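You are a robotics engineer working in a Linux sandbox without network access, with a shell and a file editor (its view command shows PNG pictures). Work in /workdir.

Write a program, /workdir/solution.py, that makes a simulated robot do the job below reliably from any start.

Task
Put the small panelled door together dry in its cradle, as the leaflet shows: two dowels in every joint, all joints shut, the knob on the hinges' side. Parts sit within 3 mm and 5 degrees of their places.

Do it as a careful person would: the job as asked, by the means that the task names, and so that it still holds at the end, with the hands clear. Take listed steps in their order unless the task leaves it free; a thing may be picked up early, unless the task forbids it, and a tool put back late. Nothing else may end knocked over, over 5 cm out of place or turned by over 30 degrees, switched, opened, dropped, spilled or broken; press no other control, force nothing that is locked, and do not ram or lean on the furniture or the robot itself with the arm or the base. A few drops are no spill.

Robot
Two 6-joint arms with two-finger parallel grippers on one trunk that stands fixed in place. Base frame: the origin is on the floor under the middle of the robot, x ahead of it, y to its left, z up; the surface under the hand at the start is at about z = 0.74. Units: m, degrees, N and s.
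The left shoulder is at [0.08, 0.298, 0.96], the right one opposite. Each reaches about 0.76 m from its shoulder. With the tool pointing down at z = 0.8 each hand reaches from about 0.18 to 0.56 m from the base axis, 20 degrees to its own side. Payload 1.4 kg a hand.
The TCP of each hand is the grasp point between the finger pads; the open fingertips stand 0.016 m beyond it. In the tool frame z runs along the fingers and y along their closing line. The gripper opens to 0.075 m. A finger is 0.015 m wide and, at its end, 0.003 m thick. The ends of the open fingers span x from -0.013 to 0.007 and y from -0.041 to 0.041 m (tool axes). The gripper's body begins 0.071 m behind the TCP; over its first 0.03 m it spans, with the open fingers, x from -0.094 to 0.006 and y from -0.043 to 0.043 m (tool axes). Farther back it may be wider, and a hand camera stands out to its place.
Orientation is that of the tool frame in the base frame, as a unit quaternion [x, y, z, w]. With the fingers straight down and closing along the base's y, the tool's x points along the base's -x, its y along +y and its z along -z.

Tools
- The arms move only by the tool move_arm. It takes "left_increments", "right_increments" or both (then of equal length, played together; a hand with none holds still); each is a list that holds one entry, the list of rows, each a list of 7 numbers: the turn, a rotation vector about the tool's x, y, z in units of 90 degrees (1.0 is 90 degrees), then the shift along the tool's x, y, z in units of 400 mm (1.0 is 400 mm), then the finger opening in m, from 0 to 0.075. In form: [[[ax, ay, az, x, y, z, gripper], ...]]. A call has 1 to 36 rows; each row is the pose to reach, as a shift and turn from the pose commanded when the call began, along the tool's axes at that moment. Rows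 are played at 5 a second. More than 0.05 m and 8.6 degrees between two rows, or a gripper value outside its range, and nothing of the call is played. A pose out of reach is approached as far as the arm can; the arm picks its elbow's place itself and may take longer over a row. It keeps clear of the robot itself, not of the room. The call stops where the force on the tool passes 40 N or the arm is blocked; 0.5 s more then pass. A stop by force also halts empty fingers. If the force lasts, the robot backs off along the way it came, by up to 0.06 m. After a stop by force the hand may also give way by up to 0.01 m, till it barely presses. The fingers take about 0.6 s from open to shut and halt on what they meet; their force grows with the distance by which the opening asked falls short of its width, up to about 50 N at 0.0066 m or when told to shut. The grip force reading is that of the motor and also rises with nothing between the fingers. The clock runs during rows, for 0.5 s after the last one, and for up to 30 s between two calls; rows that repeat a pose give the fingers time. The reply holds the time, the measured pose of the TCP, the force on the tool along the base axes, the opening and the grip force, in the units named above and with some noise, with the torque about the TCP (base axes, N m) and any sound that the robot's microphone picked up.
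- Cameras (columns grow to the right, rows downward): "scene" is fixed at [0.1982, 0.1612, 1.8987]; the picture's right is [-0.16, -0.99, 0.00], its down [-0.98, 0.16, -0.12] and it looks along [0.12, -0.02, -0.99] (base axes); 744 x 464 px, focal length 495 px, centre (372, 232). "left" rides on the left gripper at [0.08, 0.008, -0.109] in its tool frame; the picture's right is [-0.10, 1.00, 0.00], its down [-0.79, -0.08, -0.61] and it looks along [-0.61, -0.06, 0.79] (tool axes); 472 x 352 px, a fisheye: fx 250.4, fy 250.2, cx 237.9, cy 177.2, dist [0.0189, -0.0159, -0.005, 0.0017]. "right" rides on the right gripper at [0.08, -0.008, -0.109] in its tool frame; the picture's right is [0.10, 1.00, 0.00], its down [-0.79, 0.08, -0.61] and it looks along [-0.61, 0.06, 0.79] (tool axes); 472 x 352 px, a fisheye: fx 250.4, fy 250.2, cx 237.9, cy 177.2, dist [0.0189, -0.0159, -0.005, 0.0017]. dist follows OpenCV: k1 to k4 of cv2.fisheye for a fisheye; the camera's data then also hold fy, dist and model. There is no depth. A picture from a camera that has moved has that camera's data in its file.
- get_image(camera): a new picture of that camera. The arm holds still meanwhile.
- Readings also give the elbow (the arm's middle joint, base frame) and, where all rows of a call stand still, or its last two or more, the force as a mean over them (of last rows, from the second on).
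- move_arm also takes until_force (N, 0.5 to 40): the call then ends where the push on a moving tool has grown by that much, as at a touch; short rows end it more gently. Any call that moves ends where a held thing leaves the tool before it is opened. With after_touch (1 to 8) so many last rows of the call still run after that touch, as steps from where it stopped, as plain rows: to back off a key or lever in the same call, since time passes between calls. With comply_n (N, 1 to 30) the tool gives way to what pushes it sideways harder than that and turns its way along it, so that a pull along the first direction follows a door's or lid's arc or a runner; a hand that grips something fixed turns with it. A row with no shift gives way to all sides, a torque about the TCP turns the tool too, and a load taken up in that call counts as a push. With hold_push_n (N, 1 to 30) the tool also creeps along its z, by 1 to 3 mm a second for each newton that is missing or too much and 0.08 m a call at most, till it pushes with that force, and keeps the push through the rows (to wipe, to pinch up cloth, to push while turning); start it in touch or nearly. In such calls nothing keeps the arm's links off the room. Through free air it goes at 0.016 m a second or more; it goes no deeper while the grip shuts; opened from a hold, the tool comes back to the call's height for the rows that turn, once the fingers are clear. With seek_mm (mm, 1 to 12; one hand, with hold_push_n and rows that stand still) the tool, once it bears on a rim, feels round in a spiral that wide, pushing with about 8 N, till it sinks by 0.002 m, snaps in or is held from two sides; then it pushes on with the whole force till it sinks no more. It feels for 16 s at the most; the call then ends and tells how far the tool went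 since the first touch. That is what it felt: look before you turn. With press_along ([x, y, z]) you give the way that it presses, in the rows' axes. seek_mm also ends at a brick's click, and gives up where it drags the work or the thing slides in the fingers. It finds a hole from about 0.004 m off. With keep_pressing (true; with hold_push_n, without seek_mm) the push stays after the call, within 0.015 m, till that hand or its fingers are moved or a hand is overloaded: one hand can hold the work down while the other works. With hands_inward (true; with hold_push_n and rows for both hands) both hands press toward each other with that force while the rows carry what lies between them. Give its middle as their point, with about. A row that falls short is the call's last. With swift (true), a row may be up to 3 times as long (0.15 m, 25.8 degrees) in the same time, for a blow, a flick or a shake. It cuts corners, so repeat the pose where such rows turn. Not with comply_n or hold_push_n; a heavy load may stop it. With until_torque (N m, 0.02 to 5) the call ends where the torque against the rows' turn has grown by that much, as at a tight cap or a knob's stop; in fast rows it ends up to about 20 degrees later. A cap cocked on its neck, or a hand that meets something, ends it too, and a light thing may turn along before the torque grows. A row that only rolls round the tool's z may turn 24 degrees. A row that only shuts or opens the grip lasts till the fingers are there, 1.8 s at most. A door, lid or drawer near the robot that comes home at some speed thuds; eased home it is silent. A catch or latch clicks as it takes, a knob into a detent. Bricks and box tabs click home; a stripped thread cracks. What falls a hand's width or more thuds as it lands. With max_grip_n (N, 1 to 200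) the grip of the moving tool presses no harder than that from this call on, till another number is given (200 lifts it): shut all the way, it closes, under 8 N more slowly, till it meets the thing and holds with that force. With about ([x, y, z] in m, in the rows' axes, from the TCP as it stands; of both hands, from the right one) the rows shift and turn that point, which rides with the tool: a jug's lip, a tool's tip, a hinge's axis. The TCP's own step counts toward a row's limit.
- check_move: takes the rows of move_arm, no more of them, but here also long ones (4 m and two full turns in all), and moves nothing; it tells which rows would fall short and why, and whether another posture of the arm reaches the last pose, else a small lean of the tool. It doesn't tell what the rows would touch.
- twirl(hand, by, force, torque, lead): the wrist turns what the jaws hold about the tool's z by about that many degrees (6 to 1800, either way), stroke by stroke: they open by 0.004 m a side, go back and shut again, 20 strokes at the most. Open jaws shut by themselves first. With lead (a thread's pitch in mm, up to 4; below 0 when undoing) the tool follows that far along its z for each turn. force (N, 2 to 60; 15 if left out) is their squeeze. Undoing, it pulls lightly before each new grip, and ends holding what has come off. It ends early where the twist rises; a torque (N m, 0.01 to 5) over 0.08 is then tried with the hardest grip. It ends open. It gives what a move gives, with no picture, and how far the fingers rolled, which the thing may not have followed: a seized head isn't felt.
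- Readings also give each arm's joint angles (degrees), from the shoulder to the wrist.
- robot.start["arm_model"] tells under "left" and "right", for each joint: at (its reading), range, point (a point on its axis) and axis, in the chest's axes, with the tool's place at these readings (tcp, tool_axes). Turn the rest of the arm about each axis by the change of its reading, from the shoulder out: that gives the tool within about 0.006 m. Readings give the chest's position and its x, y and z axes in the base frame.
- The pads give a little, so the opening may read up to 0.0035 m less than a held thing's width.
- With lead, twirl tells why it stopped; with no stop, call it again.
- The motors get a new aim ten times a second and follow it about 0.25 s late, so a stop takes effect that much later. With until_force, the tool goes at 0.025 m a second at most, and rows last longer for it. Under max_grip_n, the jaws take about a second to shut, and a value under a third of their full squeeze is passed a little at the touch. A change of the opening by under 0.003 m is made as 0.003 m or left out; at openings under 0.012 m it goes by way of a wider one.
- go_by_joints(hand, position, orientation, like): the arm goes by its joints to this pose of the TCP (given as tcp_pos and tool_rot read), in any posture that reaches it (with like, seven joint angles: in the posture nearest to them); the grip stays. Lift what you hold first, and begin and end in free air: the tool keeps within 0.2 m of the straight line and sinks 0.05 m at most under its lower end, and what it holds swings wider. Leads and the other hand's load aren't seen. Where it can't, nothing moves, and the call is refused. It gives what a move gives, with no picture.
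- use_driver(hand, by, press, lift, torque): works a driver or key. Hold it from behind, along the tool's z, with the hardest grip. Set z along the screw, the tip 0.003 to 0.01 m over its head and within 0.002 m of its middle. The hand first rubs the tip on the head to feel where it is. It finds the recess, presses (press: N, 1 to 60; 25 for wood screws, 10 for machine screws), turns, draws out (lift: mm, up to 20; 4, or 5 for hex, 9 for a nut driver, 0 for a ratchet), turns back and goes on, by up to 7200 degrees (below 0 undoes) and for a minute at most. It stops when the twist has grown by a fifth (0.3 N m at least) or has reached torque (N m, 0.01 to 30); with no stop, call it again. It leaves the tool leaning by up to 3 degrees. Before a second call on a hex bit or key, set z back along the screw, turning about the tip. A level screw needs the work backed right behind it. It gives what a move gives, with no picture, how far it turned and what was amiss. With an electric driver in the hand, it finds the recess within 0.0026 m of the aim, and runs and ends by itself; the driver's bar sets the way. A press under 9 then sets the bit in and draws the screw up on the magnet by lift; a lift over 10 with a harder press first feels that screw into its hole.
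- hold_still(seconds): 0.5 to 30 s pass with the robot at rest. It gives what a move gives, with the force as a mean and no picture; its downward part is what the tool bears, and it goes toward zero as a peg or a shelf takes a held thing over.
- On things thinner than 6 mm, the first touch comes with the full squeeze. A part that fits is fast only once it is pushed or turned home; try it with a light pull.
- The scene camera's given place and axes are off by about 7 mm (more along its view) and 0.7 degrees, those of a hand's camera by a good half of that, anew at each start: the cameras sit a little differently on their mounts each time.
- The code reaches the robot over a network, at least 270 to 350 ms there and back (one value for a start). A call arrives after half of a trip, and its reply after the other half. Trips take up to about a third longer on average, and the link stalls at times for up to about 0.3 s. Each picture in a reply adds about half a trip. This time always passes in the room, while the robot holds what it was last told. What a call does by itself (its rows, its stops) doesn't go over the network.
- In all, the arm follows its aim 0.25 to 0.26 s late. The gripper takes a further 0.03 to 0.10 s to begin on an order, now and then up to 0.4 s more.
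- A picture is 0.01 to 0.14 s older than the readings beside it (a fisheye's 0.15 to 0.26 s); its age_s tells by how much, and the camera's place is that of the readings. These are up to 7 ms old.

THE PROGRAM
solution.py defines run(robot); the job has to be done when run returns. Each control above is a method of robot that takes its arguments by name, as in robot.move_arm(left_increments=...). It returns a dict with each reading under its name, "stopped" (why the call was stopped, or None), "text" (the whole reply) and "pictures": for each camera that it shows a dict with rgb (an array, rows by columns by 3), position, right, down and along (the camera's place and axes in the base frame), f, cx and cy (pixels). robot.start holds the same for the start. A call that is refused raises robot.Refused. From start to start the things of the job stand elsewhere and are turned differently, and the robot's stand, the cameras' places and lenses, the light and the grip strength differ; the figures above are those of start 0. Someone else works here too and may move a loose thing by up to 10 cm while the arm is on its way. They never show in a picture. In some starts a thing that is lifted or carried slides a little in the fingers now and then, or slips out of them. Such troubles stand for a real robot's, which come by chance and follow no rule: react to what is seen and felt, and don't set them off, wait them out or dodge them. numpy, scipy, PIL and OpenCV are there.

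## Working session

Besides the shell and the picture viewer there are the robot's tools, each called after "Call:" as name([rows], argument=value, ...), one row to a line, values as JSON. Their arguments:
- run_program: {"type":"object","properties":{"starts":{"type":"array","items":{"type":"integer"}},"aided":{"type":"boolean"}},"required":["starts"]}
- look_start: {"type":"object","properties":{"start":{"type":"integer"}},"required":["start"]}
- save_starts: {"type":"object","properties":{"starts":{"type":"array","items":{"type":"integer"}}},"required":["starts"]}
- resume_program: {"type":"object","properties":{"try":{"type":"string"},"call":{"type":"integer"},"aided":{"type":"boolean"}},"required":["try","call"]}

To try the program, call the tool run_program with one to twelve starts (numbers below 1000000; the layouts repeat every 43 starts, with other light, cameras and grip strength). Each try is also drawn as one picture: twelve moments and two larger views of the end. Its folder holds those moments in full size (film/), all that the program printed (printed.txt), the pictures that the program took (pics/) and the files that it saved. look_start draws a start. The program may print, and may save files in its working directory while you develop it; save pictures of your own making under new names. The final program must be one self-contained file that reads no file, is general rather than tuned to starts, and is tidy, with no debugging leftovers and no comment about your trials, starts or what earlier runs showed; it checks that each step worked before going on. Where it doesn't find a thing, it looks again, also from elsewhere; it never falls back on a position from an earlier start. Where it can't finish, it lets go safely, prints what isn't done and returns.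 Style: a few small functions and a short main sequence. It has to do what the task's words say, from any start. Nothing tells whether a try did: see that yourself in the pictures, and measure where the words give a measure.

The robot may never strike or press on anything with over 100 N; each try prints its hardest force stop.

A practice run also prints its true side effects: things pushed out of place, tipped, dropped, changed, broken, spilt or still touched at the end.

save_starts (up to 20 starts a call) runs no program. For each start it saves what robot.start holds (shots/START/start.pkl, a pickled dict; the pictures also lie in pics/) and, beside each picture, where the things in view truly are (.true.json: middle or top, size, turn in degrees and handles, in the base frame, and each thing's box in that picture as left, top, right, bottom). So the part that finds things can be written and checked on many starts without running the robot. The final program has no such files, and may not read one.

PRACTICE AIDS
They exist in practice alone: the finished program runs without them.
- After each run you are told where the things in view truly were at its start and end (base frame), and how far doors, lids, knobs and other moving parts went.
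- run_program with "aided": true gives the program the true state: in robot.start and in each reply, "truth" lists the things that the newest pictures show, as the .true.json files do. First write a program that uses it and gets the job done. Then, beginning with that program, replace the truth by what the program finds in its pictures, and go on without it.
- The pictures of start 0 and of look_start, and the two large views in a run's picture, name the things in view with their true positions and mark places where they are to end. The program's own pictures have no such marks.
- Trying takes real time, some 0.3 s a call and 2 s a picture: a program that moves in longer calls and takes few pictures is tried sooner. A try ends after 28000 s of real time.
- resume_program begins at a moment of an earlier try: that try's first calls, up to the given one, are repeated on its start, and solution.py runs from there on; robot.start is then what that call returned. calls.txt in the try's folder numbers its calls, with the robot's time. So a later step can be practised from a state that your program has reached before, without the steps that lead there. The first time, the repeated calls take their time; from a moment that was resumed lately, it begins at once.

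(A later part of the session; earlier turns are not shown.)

```bash
cd /workdir && cat src/g_work.py
```

```text
# ---------------------------------------------------------------- the work

SWAYS = {'dowel': (0, 0, 5), 'rail': (2.5, 0, 0), 'stile': (2, 0, 0)}
# Where else a part is tried when it does not go in: mm along the camera's sight and across it.
DOUBTS = [(0, 0), (0, 0), (-1.5, 0), (-1, 1.2), (-1, -1.2), (1.5, 0), (-3, 0), (1, 1.2), (1, -1.2), (3, 0)]
# The same for a panel that has stuck at its first corner, or at its second: x and y in mm, and a turn in degrees.
PANEL_DOUBTS = [[(0, 0, 0), (-1.3, 0, 0), (1.3, 0, 0), (0, -1.5, 0)], [(0, 1, 0), (0, 0.5, 1), (0, 0.5, -1), (0, 0, 0)]]


def sways(move):
    """The turns by which a part is rocked while it is pushed in."""
    return np.outer((0.6, 1, 0.6, -0.6, -1, -0.6) * 2, SWAYS[move.goal.family]) * DEG


class Job:
    """The two hands, the door as far as it is built, and the things that are still loose."""

    def __init__(self, robot):
        self.hands, self.busy = [Hand(robot, side) for side in ('left', 'right')], None
        self.door, self.loose, self.trunk, self.surveys, self.stale = list(CRADLE), [], None, 0, False
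        self.steps = [LOWER_DOWELS, RAILS, PANELS, UPPER_DOWELS, [in_door('knob stile', 0, 177.5)]]

    @property
    def things(self):
        left = self.hands[0]
        return [*self.door, *self.loose, self.trunk or Thing('trunk', left.base @ inv(left.foot))]

    def missing(self):
        """For each step that is not done, the places that are still empty."""
        steps = [[goal for goal in step if all(length(goal.at - t.at) > 8 * MM for t in self.door)] for step in self.steps]
        return [step for step in steps if step]

    # ------------------------------------------------------------ moving and looking

    def ceiling(self):
        """The height at which the hands pass over the loose things."""
        return 25 * MM + max(t.points()[:, 2].max() for t in [CRADLE[1], *self.loose] if t.kind != 'leaflet')

    def go(self, hand, T, height=None, opening=None):
        """Brings a hand to a pose over the tops of things, once the other is out of the way."""
        if self.busy not in (None, hand):
            self.park()
        self.busy = hand
        if hand.adrift:
            hand.regain_aim()
        opening = hand.opening if opening is None else opening
        up, across, down = route(hand, T, Surroundings(self.things), height or self.ceiling(), opening)
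        hand.travel(up, 0.025)
        hand.opening = opening
        hand.travel(across)
        hand.travel(down, 0.025)

    def park(self):
        if self.busy:
            self.go(self.busy, self.busy.tool_at(self.busy.parked()), HEADROOM)
            self.busy = None

    def watch_from(self, hand, T, opening):
        """Brings a hand to rest at a pose, or as far above it as things demand."""
        around = Surroundings(self.things)
        while min(around.gap(hand.gripper(hand.tool_at(q := hand.near(T)), opening)), around.arm_gap(hand, q)) < 20 * MM:
            T = shifted(T, 15 * MM * UP)
        self.go(hand, T, HEADROOM, opening)
        hand.play_rows([hand.aim])

    def scene(self, view, hand):
        """All things, with what the hand holds."""
        return self.things + hand.body(view.gripper.T)[1:] * bool(hand.load)

    def picture(self, hand):
        """A picture from where a hand is; it is noted if two in a row show that a loose thing has gone."""
        for _ in range(2):
            view = hand.picture()
            if self.stale or not any(view.misses(thing, self.scene(view, hand)) for thing in self.loose):
                return view
            log('  GONE', REC.count, [(t.kind, t.at / MM) for t in self.loose if view.misses(t, self.scene(view, hand))]); snap('gone', view, self.loose)  # DEV
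            hand.play_rows([hand.aim])
        self.stale = True
        return view

    def door_picture(self, hand):
        """A picture that is placed by the door's edges, and what leads from true poses to those the arm reckons."""
        for needed in (0.55, 0.55, 0.35):
            view = self.picture(hand)
            reckoned = view.T
            fit = locate(view, self.door, self.scene(view, hand), spread(3, 3, 3, 0.5, 0.5, 0.5),
                         [(8, 6, 4, 3, 2, 1.5), (3, 3, 2, 1.5)])
            log('  locate', offset(reckoned @ inv(hand.camera), view.gripper.T) / UNIT, round(fit.support, 2), fit.samples)  # DEV
            if fit.support > needed or fit.samples < 15:
                return view, reckoned @ inv(view.T)
            snap('lost', view, self.door)  # DEV
            hand.play_rows([hand.aim])
        raise Trouble('the door does not show as it should')

    def survey(self):
        """Each hand looks round the bench and so learns where it stands; then the loose things are noted."""
        views, random = [], np.random.default_rng(self.surveys)
        self.park()
        for hand in self.hands:
            hand.go_by_joints(hand.parked())
        for hand in self.hands:
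            if views and not self.surveys:
                hand.stands_beside(self.hands[0])
            own = []
            for k, (target, angles) in enumerate(LOOKOUTS[hand.side]):
                elsewhere = random.uniform(-1, 1, 5) * (40, 40, 15, 5, 5) * bool(self.surveys)
                with suppress(NoWay):
                    T = lookout(hand, target + elsewhere[:2], angles + elsewhere[2:])
                    self.watch_from(hand, T, 0.075 if k in (0, 3, 7) else 0.02)
                    own.append(hand.picture())
                    hand.learn(own[-1], self.door)
            hand.review(own, self.door)
            log(hand.side, len(own), len(hand.sightings), hand.base[:3, 3] / MM, hand.model[6:12] / DEG)  # DEV
            views += own
        for view in views: snap('survey', view, [])  # DEV
        self.loose = take_stock(views, self.door, self.loose)
        self.trunk = self.trunk or find_trunk(views, self.hands, self.door + self.loose)
        self.surveys, self.stale = self.surveys + 1, False
        compare(self)  # DEV

    # ------------------------------------------------------------ taking things

    def sight_thing(self, move):
        """Looks at a thing from just above it; returns the tool pose, as the arm reckons it, at which to grip."""
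        hand, thing, others = move.hand, move.thing, [t for t in self.things if t is not move.thing]
        around, leaning = Surroundings(others), 5 if thing.kind == 'dowel' and 0.12 < abs(thing.T[2, 2]) < 0.992 else 0.3
        opening = max(move.grip.width + move.grip.slack + np.array([22, 16, 10]) * MM, key=lambda opening: (
            min(5 * MM, *(around.gripper_gap(hand, shifted(move.start, z * UP), opening, -1) for z in (0, 0.035))), opening))
        rise = thing.points()[:, 2].max() + 18 * MM - hand.lowest(move.start)
        self.go(hand, shifted(move.start, rise * UP), opening=opening)
        for needed in (0.6, 0.55 if thing.family in ('rail', 'stile') else 0.25):
            view = self.picture(hand)
            fit = align([thing], [view], others, spread(4, 4, 0.7, leaning, leaning, 4), pose(p=thing.at), (9, 6, 4, 3, 2, 1.5))
            snap('hover', view, [Thing(thing.kind, fit.move @ thing.T)]); log('  hover', offset(thing.T, fit.move @ thing.T) / UNIT, round(fit.support, 2), fit.samples)  # DEV
            if not self.stale and (fit.support > needed or fit.samples < 15):
                correction = shifted(fit.move, farther_than_it_looks(thing, view))
                thing.T = correction @ thing.T
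                self.check_grooves(thing, view)
                return correction @ move.start
            hand.play_rows([hand.aim])
        raise Trouble(f'things round the {thing.kind} are not where they were')

    def check_grooves(self, thing, view):
        """Makes sure from close by that a rail is the one it was taken for, and is turned as it seemed."""
        if any(thing.shades):
            kind, T = thing.kind, thing.T
            note_grooves(thing, [view], self.things)
            name_rails([t for t in self.loose if t.family == 'rail'], self.door)
            log('  shades', thing.kind, thing.shades * 100)  # DEV
            if thing.kind != kind or thing.T is not T:
                raise Trouble('the grooves of a rail are not where they seemed')

    def pick(self, move):
        hand, thing, start = move.hand, move.thing, self.sight_thing(move)
        opening = hand.opening
        hand.lower(start)
        hand.set_opening(0)
        log('  shut', round(hand.gap / MM, 1), offset(start, hand.tool) / UNIT)  # DEV
        if not -3.5 * MM < hand.gap - move.grip.width < 2 * MM:
            hand.set_opening(opening)
            raise Trouble(f'the fingers missed the {thing.kind}')
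        self.loose.remove(thing)
        view = hand.picture()
        hand.load = Thing(thing.kind, inv(start) @ thing.T @ move.grip.tipping)
        hand.load.T[:3, 3] = (inv(hand.tool) @ start @ hand.load.T)[:3, 3] * (1, 0, 1) + hand.load.at * (0, 1, 0)
        self.check_load(hand, view, spread(1, 0.5, 0.5, 0.5, 0.5, 0.5))

    def check_load(self, hand, view, sigma, drift=None):
        """Notes how the thing sits in the fingers; where it may have drifted, it is taken to have if that fits better."""
        held, pivot = hand.body(view.gripper.T)[1], levelled(view.gripper.T)
        fit = align([held], [view], self.things, sigma, pivot, (3, 2, 1.5))
        log('  load', untwist(inv(pivot) @ fit.move @ pivot) / UNIT, round(fit.support, 2), fit.samples)  # DEV
        if drift is not None:
            slide = search(view, view.open_edges(held, self.things), pivot, np.diag(drift)[::2])
            slid = align([held], [view], self.things, np.maximum(sigma, 0.75 * drift), pivot, move=slide)
            log('  SLID' if slid.support > max(fit.support + 0.02, 0.45) else '  (slid)', untwist(inv(pivot) @ slid.move @ pivot) / UNIT, round(slid.support, 2))  # DEV
            fit = slid if slid.support > max(fit.support + 0.02, 0.45) else fit
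        hand.load.T = inv(view.gripper.T) @ fit.move @ held.T
        snap('load', view, hand.body(view.gripper.T)[1:])  # DEV
        return fit.support

    def inspect(self, hand, T, drift=spread(0.7, 0, 6, 0, 2.5, 0)):
        """Stops beside a pose where bare table shows behind the load's tip, and looks whether the load has slid."""
        around, T = Surroundings(self.things), shifted(T, max(0, self.ceiling() - hand.lowest(T)) * UP)

        def clutter(T):
            tip, eye = carry(T, hand.tip), carry(T, hand.camera[:3, 3])
            behind = tip + (tip - eye) * tip[2] / (eye - tip)[2]
            return (min(map(around.gap, hand.body(T))) < 12 * MM or hand.within_reach(T, tip, 20)[0] is None,
                    sum(around.hides(behind + np.array([x, y, 1]) * MM, tip) for x in (-12, 12) for y in (-25, 0, 25)))

        self.go(hand, min((shifted(T, (x * MM, y * MM, 0)) for x in (-70, -95, -120, 0) for y in (0, -40, 40)), key=clutter))
        view = self.picture(hand)
        if self.check_load(hand, view, spread(0.5, 0.5, 0.8, 0.4, 1, 0.4), drift) < 0.25:
            raise Trouble(f'the {hand.load.kind} does not sit in the fingers as it should')

    # ------------------------------------------------------------ putting things in

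    def seated(self, move):
        """The tool pose next to the planned one at which its load lies on the goal."""
        poses = move.goal.T @ SYMMETRIES[move.goal.kind] @ inv(move.hand.load.T)
        return poses[np.argmax((poses[:, :3, :3] * move.end[:3, :3]).sum((1, 2)))]

    def sight_goal(self, move, mouth):
        """The tool pose, as the arm reckons it, at which its load would be home, by what shows round a point."""
        hand = move.hand
        view, reckoning = self.door_picture(hand)
        self.check_load(hand, view, spread(0.3, 0.3, 0.3, 0.2, 0.2, 0.2))
        sigma = spread(1.5, 1.5, 0.1, 0.1, 0.1, 0.3)
        seat = align(self.door[1:], [view], self.scene(view, hand), sigma, pose(p=mouth), radius=0.05)
        snap('goal', view, self.door + self.scene(view, hand)[-1:])  # DEV
        log('  seat', (carry(seat.move, mouth) - mouth) / MM, round(seat.support, 2), seat.samples)  # DEV
        return reckoning @ seat.move @ self.seated(move)

    def bring_over(self, move, tip, entry):
        """Brings a point of the load over where it goes in. The entry leads from the load's home to that place."""
        for visit in (self.inspect, self.go):
            home = self.seated(move)
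            move.hand.tip = carry(inv(home), tip)
            visit(move.hand, shifted(entry @ home, 25 * MM * UP))

    def line_up(self, move, tip, entry):
        """Comes down until that point is about to go in; returns the tool pose for the load's home."""
        hand = move.hand
        for heights in ((19, 14, 10, 7), (5, 3.5, 2)):
            home = self.sight_goal(move, carry(entry, tip))
            hand.tip = carry(inv(self.seated(move)), tip)
            hand.steer(entry @ home, [height for height in heights if height < hand.above(entry @ home) / MM + 2])
        return home

    def start_in(self, move):
        """Sets the load on where it goes in, until a light push sinks it; returns the tool pose for its home.

        It may still drop in as the push ends, so it is lifted too little to pull the door apart.
        """
        hand, way, across = move.hand, WAY_IN[move.goal.family], move.end[:3, 1]
        for attempt, doubt in enumerate(DOUBTS):
            doubt = MM * np.array(doubt) @ [np.cross(across, UP), across]
            if attempt % 5 == 0 or hand.adrift:
                self.bring_over(move, move.goal.foot(), pose(p=way * UP))
            home = shifted(self.line_up(move, move.goal.foot(), pose(p=way * UP + doubt)), doubt)
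            hand.steer(shifted(home, way * UP), (0.5, -1.5, -4))
            if self.sinks(move, home):
                return home
            if move.goal.kind == 'dowel':
                with suppress(Trouble):
                    self.note_touch(move, home)
            if hand.press(home, 0) < way and self.sinks(move, home):
                return home
            hand.relax()
            hand.travel([hand.near(shifted(home, (way + 16 * MM) * UP))], 8 * MM)
        raise Trouble(f'the {move.goal.kind} does not go in')

    @staticmethod
    def sinks(move, home):
        """Does the load go in under a moderate push?"""
        hand, way = move.hand, WAY_IN[move.goal.family]
        touch = hand.press(home, 7)
        if touch < way - 6 * MM:
            return True
        if move.goal.kind == 'dowel':
            forces = [force for force, limit in ((13, 2.5), (16, -4)) if touch < way + limit * MM]
            return any(hand.press(home, force, sways(move)) < max(touch - 2.5 * MM, way - 6 * MM) for force in forces)
        return any(hand.press(home, force, sways(move)) < way - 3 * MM for force in (13, 16, 19))

    def note_touch(self, move, home):
        """A dowel stands beside its hole. That tells how far from the camera it is held, which pictures show poorly."""
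        hand = move.hand
        hand.press(home, 3)
        view = self.door_picture(hand)[0]
        tip = carry(view.gripper.T, hand.tip)
        sight = (tip - view.eye) / length(tip - view.eye)
        slide = np.clip((move.goal.at[2] - tip[2]) * sight[2] / (sight[2] ** 2 + 0.05), -4 * MM, 4 * MM)
        log('  touch', (tip - move.goal.at) / MM, round(sight[2], 2), round(slide / MM, 1))  # DEV
        hand.load.T = shifted(hand.load.T, slide * sight @ view.gripper.T[:3, :3])

    def push_home(self, move, home):
        """Pushes ever harder, rocking the load, until it sinks no more."""
        hand, left, firm = move.hand, move.hand.above(home), 13 if move.goal.kind == 'dowel' else 10
        for force in (firm + 3, firm + 6, firm + 9, 25, 25, 25):
            was, left = left, hand.press(home, force, sways(move))
            if left < (force - firm) / 2 * MM and was - left < MM:
                break
        hand.press(home, 0)

    @staticmethod
    def panel_pose(move, depth, doubt=(0, 0, 0)):
        """Leads from a panel's home to where the lower corner that the camera sees is so many mm in; gives that corner.

        The panel goes in rolled and leaning, this corner first, and is righted farther down.
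        """
        side, askew = np.sign(move.end[1, 0]), np.interp(depth, (11, 26), (1, 0))
        corner = move.goal.foot() + (0, side * 43 * MM, 0)
        x, y, yaw = askew * np.add(doubt, (-0.7, np.interp(depth, (2.5, 4.5), (-2.2, 0.4)), 0))
        tilted = turned(np.eye(4), corner, np.array([-6 * side * askew, -3 * askew, side * yaw]) * DEG)
        return shifted(tilted, np.array([x, side * y, -depth]) * MM + WAY_IN['panel'] * UP), corner

    def feed_panel(self, move, home, depths, doubt=(0, 0, 0)):
        """Feeds a panel down its grooves through depths in mm, as far as the grip allows. Did it keep up?

        Where the arm has to lean the panel, it draws the door's top along by the play that the cradle leaves.
        """
        hand = move.hand
        for depth in sorted({min(depth, 121 - move.grip.short / MM) for depth in depths}):
            stage = self.panel_pose(move, depth, doubt)[0] @ home
            lean = min(hand.within_reach(stage, carry(stage, hand.tip))[1], np.interp(depth, (7, 13), (0, 3.5)))
            stage = shifted(stage, (-lean * DEG * (RAIL_TOP - depth) * MM, 0, 0))
            hand.steer(stage, [0])
            log('  feed', depth, (carry(hand.tool, hand.tip) - carry(stage, hand.tip)) / MM, offset(stage, hand.tool)[3:] / DEG, lean)  # DEV
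            if hand.above(stage) > (5 + max(depth - 8, 0) / 5) * MM:
                return False
        return True

    def grip_anew(self, move):
        """Undoes what a panel has slid and turned unseen: stands it on top of its stand between loose fingers."""
        hand, planner, upright = move.hand, Planner(self.hands, self.things), levelled(move.thing.T)
        places = [Thing('panel', upright @ pose(p=(x * MM, 0, 88 * MM - upright[2, 3]))) for x in (-16, 16)]
        place = min(places, key=lambda place: planner.take(hand, place, move.grip)[0])
        start = planner.take(hand, place, move.grip)[1]
        if start is None:
            return
        home = self.seated(replace(move, goal=place, end=start))
        hand.tip = carry(inv(home), place.foot())
        self.go(hand, shifted(home, 30 * MM * UP))
        with suppress(Landed):
            hand.lower(home)
        log('  stands', offset(home, hand.tool) / UNIT, offset(start, hand.tool) / UNIT, hand.force)  # DEV
        try:
            hand.opening, hand.bias = 13 * MM, DESCENT_BIAS
            hand.glide([hand.tool] * 3)
            hand.steer(start, (3, 1.5, 0))
        finally:
            hand.set_opening(0)
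        log('  gripped anew', offset(start, hand.tool) / UNIT, hand.gap)  # DEV
        hand.load.T = twist(untwist(inv(hand.tool) @ start) * (1, 0, 1, 0, 1, 0)) @ inv(move.grip.T)
        hand.tip = carry(hand.load.T, (0, 0, -60 * MM))
        self.inspect(hand, hand.tool, spread(6, 0, 0.5, 0, 0.3, 0))

    def start_panel(self, move):
        """Brings a panel well into its grooves; returns the tool pose for its home."""
        doubt, doubts = (0, 0, 0), [cycle(row) for row in PANEL_DOUBTS]
        for attempt in range(8):
            if attempt in (2, 6):
                self.grip_anew(move)
                doubt = 0, 0, 0
            entry, corner = self.panel_pose(move, 0, doubt)
            self.bring_over(move, corner, entry)
            home = self.line_up(move, corner, entry)
            if self.feed_panel(move, home, (0, 2, 3.5, 4.5, 5.5, 6.5, 8, 10, 12, 14, 19, 26, 35, 45, 57, 70, 85, 102), doubt):
                return home
            depths = np.arange(WAY_IN['panel'] - move.hand.above(home), -25 * MM, -8 * MM) / MM
            move.hand.glide([self.panel_pose(move, depth, doubt)[0] @ home for depth in depths], 4 * MM)
            doubt = next(doubts[int(depths[0] > 3)])
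        raise Trouble('the panel does not go in')

    def let_go(self, move):
        """Opens the fingers as far as there is room."""
        hand, around = move.hand, Surroundings(self.things)
        hand.load, hand.tip = None, np.zeros(3)
        openings = np.maximum(move.grip.width + np.array([18, 12, 6]) * MM, 13 * MM)
        hand.set_opening(max(openings, key=lambda o: (min(around.gap(hand.gripper(opening=o), -1), 3 * MM), o)))

    def drive_home(self, move, home):
        """Brings a part that has gone in all the way home and lets it go."""
        try:
            self.feed_panel(move, home, (109, 115, 121)) if move.goal.kind == 'panel' else self.push_home(move, home)
        finally:
            move.hand.relax()
            self.let_go(move)
            self.door.append(move.goal)

    def set_down(self, move):
        """Lowers the load on to the table or back into its holder. Where it lands early it is tried a little aside."""
        hand, home, way = move.hand, self.seated(move), WAY_OUT[move.goal.family]
        hand.tip = carry(inv(home), move.goal.foot())
        self.go(hand, shifted(home, (way + 20 * MM) * UP))
        for doubt in (0, 1.5, -1.5, 0):
            T = shifted(home, doubt * MM * move.goal.T[:3, 0] - 2 * MM * UP)
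            hand.steer(T, way / MM + np.array([14, 8, 2, -2]))
            with suppress(Trouble):
                hand.lower(T)
                break
        rest = Thing(move.goal.kind, shifted(move.goal.T, (carry(hand.tool, hand.tip) - move.goal.foot()) * (1, 1, 0)))
        log('  set down', doubt, offset(home, hand.tool) / UNIT)  # DEV
        self.let_go(move)
        self.loose.append(rest)

    def put_back(self, move):
        """Empties a hand: where the load was or at a free place, and failing that on what is under it."""
        hand = move.hand
        for _ in range(3):
            with suppress(*SETBACKS):
                hand.relax()
                if hand.load:
                    self.set_down(Planner(self.hands, self.things).aside(move))
        if hand.load:
            with suppress(Trouble):
                hand.lower(shifted(hand.tool, -hand.lowest(hand.tool) * UP))
            self.let_go(move)

    def carry_out(self, move):
        """Makes a move. What does not get there is put back, and the pose at which it failed is shunned."""
        log(describe(move, sum(self.steps, [])))  # DEV
        try:
            self.pick(move)
            if not any(move.goal in step for step in self.steps):
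                self.inspect(move.hand, shifted(move.end, 30 * MM * UP))
                return self.set_down(move)
            self.drive_home(move, self.start_panel(move) if move.goal.kind == 'panel' else self.start_in(move))
        except SETBACKS:
            log('  trouble in a move:', sys.exc_info()[1])  # DEV
            if not self.stale:
                move.hand.shunned.append(move.end if move.hand.load else move.start)
            self.put_back(move)
            raise

    # ------------------------------------------------------------ the steps

    def build(self, goals):
        """Fills the empty places of one step."""
        for _ in range(2 * len(goals) + 8):
            if self.stale:
                self.survey()
            self.carry_out(next_move(self.hands, self.things, self.loose, goals))
            checkpoint(self)  # DEV
            if not (goals := [goal for goal in goals if goal not in self.door]):
                return
        raise Trouble(f'no {goals[0].family} gets to its place')

    def check_door(self):
        """Looks at the door from the side. Parts that stand proud are pushed home, those that are gone struck off."""
        if self.door == CRADLE:
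            return
        for _ in range(4):
            hand, views = min(self.hands, key=lambda hand: abs(hand.base[1, 3])), []
            top = max(part.points()[:, 2].max() for part in self.door)
            for y in (-70 * MM, 70 * MM):
                self.watch_from(hand, pose(pointing(0, 15 * DEG), (-45 * MM, y, top + 45 * MM)), 0.075)
                views.append(self.door_picture(hand)[0])
            seen = {part: seen_in_door(part, views, self.things) for part in self.door[2 if self.missing() else -1:]}
            for view in views: snap('door', view, self.door)  # DEV
            if not all(seen.values()):
                self.door = [part for part in self.door if seen.get(part, True)]
                raise Trouble('a part has come out of the door')
            proud = [part for part in seen
                     if (seen[part].points() - part.points())[:, 2].max() > (4 if part.kind == 'panel' else 2) * MM]
            if not proud:
                return
            for part in proud:
                self.press_again(part, seen[part])
        raise Trouble(f'the {proud[0].kind} does not go home')

    def press_again(self, goal, part):
        """Takes hold of a part that stands proud, a slanting stile near its high end, and pushes it home."""
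        grips, high = GRIPS[part.family], np.clip(5 * part.T[2, 1], -0.1, 0.1)
        if part.family == 'stile' and abs(high) > 0.05:
            stances = product(np.linspace(1, 0.4, 4) * high / MM, (90, -90), range(-60, 61, 10))
            grips = list(stile_grips(stances, high / MM))
        self.door.remove(goal)
        self.loose.append(part)
        try:
            move = Planner(self.hands, self.things).in_place(part, grips, goal)
            if move.hand is None:
                raise NoWay(f'no hand gets at the {part.kind}')
            log('AGAIN', describe(move, [goal]))  # DEV
            self.pick(move)
        except Trouble:
            self.loose.remove(part)
            self.door.append(goal)
            raise
        home = self.seated(move)
        move.hand.tip = carry(inv(home), goal.foot() + (0, high * (part.family == 'stile'), 0))
        self.drive_home(move, shifted(home, (move.hand.tool - home)[:3, 3] * (1, 1, 0)))


def work(job, patience=5):
    """Goes through the leaflet's steps; after a trouble it looks round anew, so many times a part. Did it finish?"""
    troubles = []
    while troubles.count(len(job.door)) < patience:
        try:
            job.survey()
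            checkpoint(job)  # DEV
            job.check_door()
            while job.missing():
                job.build(job.missing()[0])
                job.check_door()
            return True
        except SETBACKS as trouble:
            log('TROUBLE', trouble, '@', REC.count, '' if isinstance(trouble, Trouble) else traceback.format_exc())  # DEV
            print(f'Trouble: {trouble}.')
            troubles.append(len(job.door))
    return False


def run(robot):
    job = Job(robot)
    finished = work(job)
    with suppress(*SETBACKS):
        job.park()
    left_out = ', '.join(goal.kind for step in job.missing() for goal in step)
    print('The door is together.' if finished else f'Not done: {left_out or "shutting the last joints"}.')
```

```bash
cd /workdir && cat src/c_hand.py src/d_survey.py
```

```text
# ---------------------------------------------------------------- a hand

# The model of an arm: foot (6), joint zeros (6), bending per N m (6), play (6), camera on its mount (6).
MODEL_GUESS = np.r_[0, 0, 0, 0, -0.8, 0, np.zeros(6), 0.05, 0.03, 0.05, 0.62, 0.75, 0.35,
                    -0.12, 0, 0, 0, -0.03, 0, np.zeros(6)] * DEG
MODEL_SPREAD = np.r_[spread(60, 90, 3, 0.3, 0.5, 2), np.array([0.01, 2, 2, 2, 3, 1.5]) * DEG,
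                     np.array([0.001, 0.05, 0.08, 0.3, 0.3, 0.1, 0.05, 0.02, 0.02, 0.03, 0.06, 0.06]) * DEG,
                     spread(4, 4, 9, 0.5, 0.5, 0.5)]
BENCH_GUESS = pose(p=(0.47, 0.08, 0.74))
JOINT_SCATTER = np.array([0.06, 0.03, 0.04, 0.07, 0.12, 0.15]) * DEG
PLAY = 0.14 * DEG
STIFFNESS = np.array([80, 80, 80, 10, 10, 10])
DESCENT_BIAS = np.array([0, 0.4, 0, 0, 0, 0]) * DEG
FLEX = np.array([0.05, 0.05, 0.07, 0.4, 0.6, 0.35]) * DEG
LASTING_PUSH = 8


class Hand:
    """An arm with its gripper and camera. Its readings are turned into true poses by a model fitted to pictures."""

    def __init__(self, robot, side):
        self.robot, self.side, self.sign = robot, side, 1 if side == 'left' else -1
        self.foot = pose(p=(0.06, 0.3 * self.sign, 0.96))
        self.stand, self.spread = inv(BENCH_GUESS) @ self.foot, MODEL_SPREAD
        self.mount = pose(rz(self.sign * 5.65 * DEG)) @ CAMERA_MOUNT
        self.model, self.sightings, self.finger_fits = MODEL_GUESS, {}, []
        self.opening, self.lag, self.strain, self.q = 0.075, np.zeros(6), np.zeros(6), None
        self.load, self.tip, self.bias, self.adrift, self.shunned = None, np.zeros(3), DESCENT_BIAS, False, []
        self.read(robot.start)
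        self.aim = self.q

    def read(self, reply):
        R = Rotation.from_quat(reply[f'{self.side}_tool_rot']).as_matrix()
        self.stands_at(pose(R, reply[f'{self.side}_tcp_pos']))
        self.reply, self.gap = reply, reply[f'{self.side}_opening']
        self.force = np.array(reply.get(f'{self.side}_mean force', reply[f'{self.side}_wrist_force']))

    def stands_at(self, reading):
        q = inverse(inv(self.foot) @ reading)
        if self.q is not None:
            self.lag = np.clip(self.lag + (q - self.q) / PLAY, -1, 1)
        self.q = q

    @staticmethod
    def bend(model, torques, lag):
        """True joint angles less the read ones."""
        return model[6:12] + model[12:18] * torques + model[18:24] * lag

    @property
    def base(self):
        return self.stand @ twist(self.model[:6])

    @property
    def camera(self):
        return self.mount @ twist(self.model[24:])

    def tool_at(self, q):
        return self.base @ forward(q + self.bend(self.model, weight_torques(q), self.lag) + FLEX * self.strain)

    @property
    def tool(self):
        return self.tool_at(self.q)

    def joints_for(self, T):
        """The readings at which the tool truly has this pose."""
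        q = inverse(inv(self.base) @ T)
        return q - self.bend(self.model, weight_torques(q), self.lag) - FLEX * self.strain

    def within_reach(self, T, pivot, most=50):
        """The readings for a pose that leans about a pivot as little as the arm needs, and that lean in degrees."""
        axis = np.cross(pivot - self.base[:3, 3], UP)
        for lean in sorted(np.arange(-most, most + 0.1, 0.5), key=abs):
            q = self.joints_for(turned(T, pivot, axis / length(axis) * lean * DEG))
            if room(q) > 1.5 * DEG:
                return q, abs(lean)
        return None, np.inf

    def near(self, T):
        """The readings for a pose, leaning about the tip of what it holds if need be."""
        q, _ = self.within_reach(T, carry(T, self.tip))
        if q is None:
            raise NoWay(f'the {self.side} arm does not reach there')
        return q

    def gripper(self, T=None, opening=None):
        opening = self.gap if opening is None else opening
        return Thing('gripper', self.tool if T is None else T, round(opening / MM))

    def body(self, T, opening=None):
        """The gripper with the tool at a pose, and what it holds or else how it is at another opening."""
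        return [self.gripper(T), Thing(self.load.kind, T @ self.load.T) if self.load else self.gripper(T, opening)]

    def lowest(self, T):
        return min(part.points()[:, 2].min() for part in self.body(T))

    def call(self, control, **arguments):
        """Uses a control of the robot. After a stop it is not known where the motors aim: the hand is adrift."""
        try:
            self.read(getattr(self.robot, control)(**arguments))
        except self.robot.Refused as refusal:
            raise Trouble(f'the robot refused a move: {refusal}') from None
        if self.load and self.opening == 0 and self.gap < 2 * MM:
            kind, self.load, self.tip = self.load.kind, None, np.zeros(3)
            self.give_up_aim()
            raise Trouble(f'the {kind} has slipped from the fingers')
        if self.reply['stopped']:
            self.give_up_aim()
            raise Stopped(f"the {self.side} arm was stopped: {self.reply['stopped']}")

    def give_up_aim(self):
        self.aim, self.strain, self.adrift = self.q, np.zeros(6), True

    def regain_aim(self):
        """Rises into free air and sets the aim anew."""
        self.travel([self.near(shifted(self.tool, z * MM * UP)) for z in (20, 40, 60, 80)], 0.025)
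        self.go_by_joints(self.aim)

    def play_rows(self, aims, step=0.048):
        """Moves through these joint angles, one row each, or more where they lie over a step apart."""
        joints, turn = [self.aim], min(step / 0.15, 8.4 * DEG)
        for aim in aims:
            way = offset(forward(joints[-1]), forward(aim))
            joints += list(np.linspace(joints[-1], aim, 2 + int(max(length(way[:3]) / step, length(way[3:]) / turn)))[1:])
        for first in range(1, len(joints), 36):
            back = inv(forward(self.aim))
            rows = [untwist(back @ forward(q)) for q in joints[first:first + 36]]
            rows = [[*map(float, row[3:] / (90 * DEG)), *map(float, row[:3] / 0.4), float(self.opening)] for row in rows]
            self.call('move_arm', **{f'{self.side}_increments': [rows]})
            self.aim = joints[first:first + 36][-1]
        if not (self.strain.any() or self.adrift) and length(forward(self.aim)[:3, 3] - forward(self.q)[:3, 3]) > 45 * MM:
            self.give_up_aim()
            raise Stopped(f'the {self.side} arm does not follow')

    def travel(self, waypoints, step=0.04, rest=1):
        """Moves by the joints through the waypoints, in rows of at most step that ease in and out."""
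        path, self.bias = [self.aim], DESCENT_BIAS
        if not waypoints:
            return
        for q in waypoints:
            path += list(np.linspace(path[-1], q, 5)[1:])
        poses = [forward(q) for q in path]
        moves = np.array([offset(a, b) for a, b in zip(poses, poses[1:])])
        need = np.r_[0, np.cumsum(np.maximum(length(moves[:, :3]) / step, length(moves[:, 3:]) / (8 * DEG)) + 1e-6)]
        share = np.linspace(0, 1, int(1.3 * need[-1]) + 2)[1:]
        share -= 0.29 * np.sin(2 * np.pi * share) / (2 * np.pi)
        joints = np.array([np.interp(share * need[-1], need, column) for column in np.array(path).T]).T
        self.play_rows(list(joints) + [path[-1]] * rest)

    def glide(self, poses, step=8 * MM):
        """Moves slowly through poses that lie close together."""
        self.play_rows([self.near(T) + self.bias for T in [*poses, poses[-1]]], step)

    def steer(self, T, heights):
        """Comes down through heights in mm over a pose, and corrects the aim each time for sag and friction."""
        for height in heights:
            q = self.near(shifted(T, height * MM * UP))
            self.glide([shifted(T, height * MM * UP)])
            self.bias = self.bias + 0.5 * (q - self.q)
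            log('      steer', height, (carry(self.tool, self.tip) - carry(self.tool_at(q), self.tip)) / MM, (self.q - q) / DEG)  # DEV
            if length((self.tool - self.tool_at(q))[:2, 3]) > 12 * MM:
                raise NoWay(f'the {self.side} arm strays from its way')

    def lower(self, T):
        """Comes down to a pose in ever smaller steps."""
        top = self.above(T) / MM
        for height in (max(top - 8, 8), *np.arange(top - 14, 11, -12), 8, 4, 1.5, 0, -0.5, -1):
            if self.above(T) > (max(height, 0) + 0.8) * MM:
                self.steer(T, [height])
            if self.above(T) > (height + 8) * MM:
                raise Landed(f'the {self.side} hand has landed on something')

    def relax(self):
        """Stops pushing."""
        if self.strain.any():
            self.strain = np.zeros(6)
            self.play_rows(list(np.linspace(self.aim, self.q, 6)[1:]))

    def pushing(self, T, force, sway=0 * UP):
        """The aim at which the tool, turned about its tip by a sway, pushes this tip down with a force at a pose.

        The joints are soft, so each is aimed as far ahead as its share of the push bends it.
        """
        T = shifted(T, -0.04 * MM * force * UP)
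        tip = carry(T, self.tip)
        self.strain = force * (np.array([UP, np.cross(tip - T[:3, 3], UP)]) @ self.base[:3, :3]).ravel() @ jacobian(self.q)
        q, _ = self.within_reach(T, tip, 10)
        q, swing = self.joints_for(T) if q is None else q, self.joints_for(turned(T, tip, sway)) - self.joints_for(T)
        return q + swing * next((share for share in (1, 0.5) if room(q + share * swing) > 0), 0) - self.strain / STIFFNESS

    def press(self, T, force, sways=()):
        """Pushes down over a pose, rocking by the sways, and eases a hard push; returns how far above it the tip then is."""
        def ramp(a, b):
            return [*np.linspace(a, b, 3 + int(abs(b - a).max() / (3 * DEG)))[1:], b]

        if self.adrift:
            return self.above(T)
        level = shifted(T, self.above(T) * UP)
        full, *rocking = [self.pushing(level, force, sway) for sway in (0 * UP, *sways)]
        with suppress(Stopped):
            self.play_rows([*ramp(self.aim, full), *rocking, full, *ramp(full, self.pushing(level, min(force, LASTING_PUSH)))])
        log('  press', force, len(sways), (carry(self.tool, self.tip) - carry(T, self.tip)) / MM, offset(T, self.tool)[3:] / DEG, self.force)  # DEV
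        if force and length((carry(self.tool, self.tip) - carry(T, self.tip))[:2]) > 11 * MM:
            raise Trouble(f'the {self.load.kind} has strayed from its place')
        return self.above(T)

    def above(self, T):
        """How much higher the tip is than it would be at a pose."""
        return (carry(self.tool, self.tip) - carry(T, self.tip))[2]

    def go_by_joints(self, q):
        T = self.foot @ forward(q)
        self.call('go_by_joints', hand=self.side, position=T[:3, 3].tolist(),
                  orientation=Rotation.from_matrix(T[:3, :3]).as_quat().tolist())
        self.aim, self.adrift = q, False

    def parked(self):
        return inverse(pose(pointing(self.sign * 60 * DEG, 0), (0.08, 0.19 * self.sign, 0.04)))

    def set_opening(self, opening):
        self.opening = float(opening)
        self.play_rows([self.aim] * 2)

    def picture(self):
        picture = self.robot.get_image(camera=self.side)['pictures'][self.side]
        self.stands_at(camera_pose(picture) @ inv(self.mount))
        view = View(picture, self.tool @ self.camera, self.gripper())
        view.stance = (*self.q, *weight_torques(self.q), *self.lag)
        return view

    def stands_beside(self, other):
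        """Takes the bench's place over from the other arm."""
        self.stand = shifted(self.stand, other.model[:3] * (1, 1, 0))
        self.spread = np.r_[15 * MM, 15 * MM, MODEL_SPREAD[2:]]

    def predict(self, model, stance):
        """The poses of tool and camera that a model tells for the joints' readings, torques and lag."""
        q, torques, lag = np.reshape(stance, (3, 6))
        tool = self.stand @ twist(model[:6]) @ forward(q + self.bend(model, torques, lag))
        return tool, tool @ self.mount @ twist(model[24:])

    def expect(self, view):
        view.gripper.T, view.T = self.predict(self.model, view.stance)

    def fit_fingers(self, view):
        """Notes where the fingers show, which tells how the camera sits on its mount."""
        self.expect(view)
        fingers = Thing('gripper', view.gripper.T, view.gripper.opening)
        if not self.finger_fits:
            edges = fingers.shape.edges
            rim = 1.5 * MM * np.outer(np.sign(edges[:, 1] * edges[:, 0]), (0, 1, 0))
            outside, inside = (carry(fingers.T, edges[:, :3] + side * rim) for side in (1, -1))
            light = cv2.GaussianBlur(np.log(view.rgb.max(-1).astype(np.float32) + 10), (0, 0), 1)
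            shifts = product(range(-12, 13, 2), range(-12, 13, 2), range(-27, 28, 3))
            poses = np.array([view.T @ pose(p=np.array(shift) * MM) for shift in shifts])
            lit = [sample(light, view.project(p, poses)).mean(1) for p in (outside, inside)]
            fingers.T = view.T @ inv(poses[np.argmax(lit[0] - lit[1])]) @ fingers.T
        fit = align([fingers], [view], [], spread(5, 5, 9, 0.4, 0.4, 0.4), view.T)
        if fit.support > 0.65:
            self.finger_fits.append((inv(fit.move @ fingers.T) @ view.T, np.linalg.cholesky(fit.information / 4 + np.eye(6)).T))

    def sight(self, view, door):
        """Looks for the cradle in a view, as widely as the model is in doubt, and keeps what shows for the model."""
        self.expect(view)
        scatter = np.kron(np.eye(2), self.base[:3, :3]) @ jacobian(view.stance[:6])
        scatter[:3] += np.cross(scatter[3:].T, view.eye - view.gripper.at).T
        scatter = np.kron(np.eye(2), view.T[:3, :3].T) @ scatter * JOINT_SCATTER
        doubt = [100 * untwist(inv(view.T) @ self.predict(self.model + row / 100, view.stance)[1]) for row in self.doubts]
        doubt = np.vstack([doubt, scatter.T])
        sigma = length(doubt.T)
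        unsure = length(sigma[3:]) > 1 * DEG
        edges = np.vstack([view.open_edges(thing, door) for thing in CRADLE])
        if len(edges) < (250 if unsure else 30):
            return
        if unsure:
            view.move(inv(search(view, edges, view.T, np.linalg.cholesky(doubt.T @ doubt).T)) @ view.T)
        fit = locate(view, CRADLE, door, np.minimum(2 * sigma, spread(15, 15, 15, 3, 3, 3)), [(4, 3, 3, 2, 1.5)])
        log('  sight', sigma / UNIT, round(fit.support, 2), fit.samples)  # DEV
        if fit.support < (0.72 if unsure else 0.6):
            return self.expect(view)
        scatter = 2 * np.linalg.inv(fit.information + np.eye(6)) + scatter @ scatter.T
        self.sightings[view.stance] = view.T, np.linalg.inv(np.linalg.cholesky(scatter))

    def refit(self):
        def misfit(model):
            parts = [weight @ untwist(inv(T) @ self.predict(model, stance)[1])
                     for stance, (T, weight) in self.sightings.items()]
            parts += [weight @ untwist(inv(T) @ self.mount @ twist(model[24:])) for T, weight in self.finger_fits]
            parts = [part / (1 + part @ part / 20) ** 0.25 for part in parts]
            return np.concatenate([*parts, (model - MODEL_GUESS) / self.spread])
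        fit = least_squares(misfit, self.model, x_scale=MODEL_SPREAD, max_nfev=10)
        self.model = fit.x
        self.doubts = np.linalg.inv(np.linalg.cholesky(fit.jac.T @ fit.jac))

    def learn(self, view, door):
        """Fits the model anew, also to where the fingers and the cradle show in this view."""
        self.fit_fingers(view)
        self.refit()
        self.sight(view, door)
        self.refit()

    def review(self, views, door):
        """Goes over the views once more with the model as it now is."""
        for view in views:
            self.sight(view, door)
        self.refit()
        if len(self.sightings) < 3 or not self.finger_fits:
            raise Trouble(f'the {self.side} camera does not show the cradle well enough')
        for view in views:
            self.sight(view, door)

# ---------------------------------------------------------------- the survey

HEADROOM = 0.165
# Where each hand looks from: a point on the bench, and the tool's yaw, pitch and roll in degrees.
LOOKOUTS = {
    'left': [((0, 0), (-25, -10, 0)), ((0, -60), (-90, -5, 0)), ((0, 30), (-85, -15, 25)), ((-90, 60), (-50, -15, -12)),
             ((0, 20), (70, -25, 0)), ((60, 200), (0, 5, 10)), ((150, 120), (-35, 20, 0)),
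             ((-60, 300), (-70, -15, -10)), ((-100, 330), (10, -25, 0)), ((120, 430), (20, 20, 0)),
             ((100, 300), (85, -10, -30)), ((-80, 470), (75, 0, 0)), ((60, 480), (60, 15, 0))],
    'right': [((0, -160), (20, -10, 0)), ((0, -60), (90, -5, 0)), ((20, -60), (85, -20, -25)),
              ((-90, -150), (45, -15, 12)), ((0, -330), (80, -20, -20)), ((150, -120), (35, 20, 0)),
              ((80, -280), (0, 5, -10)), ((-80, -380), (-15, -25, 0)), ((80, -480), (-25, 15, 0)),
              ((30, -330), (-80, -20, 20)), ((-100, -470), (-75, 0, 0)), ((30, -500), (-55, 10, 0))],
}


def lookout(hand, target, angles):
    """A pose that aims the camera at a point of the bench from above all things, or as near to that as the arm gets."""
    R, height = pointing(*angles * DEG), HEADROOM + 15 * MM
    sight = R @ (-0.5, 0, 0.866)
    eye = np.array([*target, 0]) * MM + sight * (height + 0.12) / sight[2]
    place = eye - R @ hand.mount[:3, 3]
    place[2] = max(place[2], height - (gripper_shape(75).points @ R[2]).min())
    outward = (place - hand.base[:3, 3]) * (1, 1, 0)
    for back in sorted(np.arange(-0.2, 0.4, 0.01), key=abs):
        T = pose(R, place - back * outward / length(outward))
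        if room(q := hand.joints_for(T)) > 4 * DEG and length(forward(q)[:2, 3]) > 0.15:
            return T
    raise NoWay(f'the {hand.side} arm does not reach its lookout')
```

```bash
cd /workdir && sed -n '525,625p' runs/047_start5114/calls.txt | cut -c1-110; cat runs/047_start5114/printed.txt; cat t80.py | head -30; cat exp/r.py exp/p1.py exp/all.py
```

```text
525 1047.8 s move_arm
526 1050.5 s move_arm
527 1052.0 s move_arm
528 1053.9 s move_arm
529 1061.6 s move_arm
530 1066.6 s move_arm
531 1067.6 s move_arm
532 1068.0 s get_image
533 1070.5 s move_arm
534 1071.8 s move_arm
535 1072.8 s move_arm
536 1073.2 s get_image
537 1082.1 s move_arm
538 1083.3 s move_arm
539 1083.7 s get_image
540 1085.0 s move_arm
541 1085.3 s get_image
542 1087.2 s move_arm
543 1088.7 s move_arm
544 1090.2 s move_arm
545 1091.6 s move_arm
546 1092.9 s move_arm
547 1094.2 s move_arm
548 1095.4 s move_arm
549 1096.7 s move_arm
550 1098.0 s move_arm
551 1099.4 s move_arm
552 1099.8 s get_image
553 1102.7 s move_arm
554 1106.2 s move_arm
555 1106.6 s get_image
556 1108.8 s move_arm
557 1110.1 s move_arm
558 1110.5 s get_image
559 1112.2 s move_arm
560 1113.5 s move_arm
561 1114.7 s move_arm
562 1116.0 s move_arm
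563 1116.3 s get_image
564 1117.9 s move_arm
565 1119.2 s move_arm
566 1120.4 s move_arm
567 1121.7 s move_arm
568 1123.0 s move_arm
569 1124.2 s move_arm
570 1125.5 s move_arm
571 1126.8 s move_arm
572 1128.0 s move_arm
573 1129.3 s move_arm
574 1130.6 s move_arm
575 1133.6 s move_arm
576 1135.1 s move_arm
577 1136.8 s move_arm
578 1137.2 s get_image
579 1139.4 s move_arm
580 1140.8 s move_arm
581 1141.1 s get_image
582 1142.9 s move_arm
583 1144.1 s move_arm
584 1145.4 s move_arm
585 1146.7 s move_arm
586 1147.0 s get_image
587 1148.6 s move_arm
588 1149.8 s move_arm
589 1151.1 s move_arm
590 1152.4 s move_arm
591 1153.6 s move_arm
592 1155.0 s move_arm
593 1156.2 s move_arm
594 1157.5 s move_arm
595 1158.8 s move_arm
596 1160.1 s move_arm
597 1161.3 s move_arm
598 1162.6 s move_arm
599 1165.3 s move_arm
600 1166.8 s move_arm
601 1168.4 s move_arm
602 1168.8 s get_image
603 1171.0 s move_arm
604 1172.3 s move_arm
605 1172.7 s get_image
606 1174.4 s move_arm
607 1175.7 s move_arm
608 1176.9 s move_arm
609 1178.2 s move_arm
610 1178.5 s get_image
611 1180.1 s move_arm
612 1181.3 s move_arm
613 1182.6 s move_arm
614 1183.9 s move_arm
615 1185.2 s move_arm
616 1186.4 s move_arm
617 1187.7 s move_arm
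618 1189.0 s move_arm
619 1190.2 s move_arm
620 1191.5 s move_arm
621 1192.8 s move_arm
622 1195.8 s move_arm
623 1197.3 s move_arm
624 1199.0 s move_arm
625 1199.4 s get_image
Trouble: the middle rail has slipped from the fingers.
Trouble: the panel does not go in.
Trouble: a panel is missing.
Trouble: a panel is missing.
Trouble: a panel is missing.
Trouble: a panel is missing.
Not done: panel, panel, dowel, dowel, dowel, dowel, dowel, dowel, knob stile.
import sys,glob,json,numpy as np
def pics(run):
    calls=[(int(l.split()[0]),float(l.split()[1])) for l in open(f'runs/{run}/calls.txt') if l.strip().endswith('get_image')]
    fs=[f for f in sorted(glob.glob(f'runs/{run}/pics/*.json'),key=lambda f:int(f.split('/')[-1].split('_')[0])) if '/000_' not in f]
    return calls,fs
if __name__=='__main__':
    run,a,b=sys.argv[1],int(sys.argv[2]),int(sys.argv[3])
    calls,fs=pics(run); print(len(calls),len(fs)); last=a
    for (n,t),f in zip(calls,fs):
        if a<=n<=b:
            j=json.load(open(f)); print(n,f.split('/')[-1][:-5],'+%d'%(n-last),t,np.round(np.array(j['position'])*1000,1),np.round(j['along'],2)); last=n

@guarded
def run(robot):
    job = restore(robot, RUN, CALL); job.stale = False
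    work(job, 1)
    job.park()
    log('END', [[g.kind for g in s] for s in job.missing()]); print('missing', sum(map(len, job.missing())), 'surveys', job.surveys)
RUN, CALL = '036_start18', 613

def door_truth(hand, tag):
    tr = hand.robot.get_image(camera='scene')['truth']
    log('  TRUTH', tag, [(t['name'][:7], (np.array(t['centre']) * 1000).round().astype(int).tolist(), t['tilt']) for t in tr if any(k in t['name'] for k in ('panel', 'twin', 'hinge'))])

@guarded
def run(robot):
    global PULL
    job = restore(robot, '042_start81', 582); job.stale = False
    move = next_move(job.hands, job.things, job.loose, job.missing()[0]); hand = move.hand
    log(describe(move, PANELS), move.grip.T[:3, 3] / MM, move.grip.short)
    job.pick(move)
    for PULL, soft in ((3, 0), (0, 0), (4.5, 0), (3, 0), (0, 3)):
        log('VARIANT', PULL, soft)
        entry, corner = job.panel_pose(move, 0)
        home = job.line_up(move, corner, entry)
        ok = job.feed_panel(move, home, (0, 2, 3.5, 4.5, 5.5, 6.5, 8, 10))
        if soft: hand.call('move_arm', left_increments=[[[0, 0, 0, 0, 0, 0, 0.0]] * 3], max_grip_n=soft); log(hand.reply['left_grasp_force'], hand.gap)
        ok = ok and job.feed_panel(move, home, (12, 14, 19, 26))
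        door_truth(hand, ok)
        ok = ok and job.feed_panel(move, home, (35, 45, 57, 70))
        door_truth(hand, ok)
        if soft: hand.call('move_arm', left_increments=[[[0, 0, 0, 0, 0, 0, 0.0]] * 3], max_grip_n=200); log(hand.reply['left_grasp_force'], hand.gap)
        depths = np.arange(WAY_IN['panel'] - hand.above(home), -25 * MM, -8 * MM) / MM
        stages = [job.panel_pose(move, depth)[0] @ home for depth in depths]
        hand.glide([shifted(T, (-min(3, hand.within_reach(T, carry(T, hand.tip))[1], np.interp(d, (7, 13), (0, 3))) * DEG * (155 - d) * MM, 0, 0)) for d, T in zip(depths, stages)], 4 * MM)
    job.put_back(move)
    door_truth(hand, 'back')

@guarded
def run(robot):
    global JOB
    JOB = job = Job(Recorder(robot))
    log("FINISHED", work(job, 3))
    job.park()
    log('END', [[g.kind for g in s] for s in job.missing()]); print('missing', sum(map(len, job.missing())), 'surveys', job.surveys)
```

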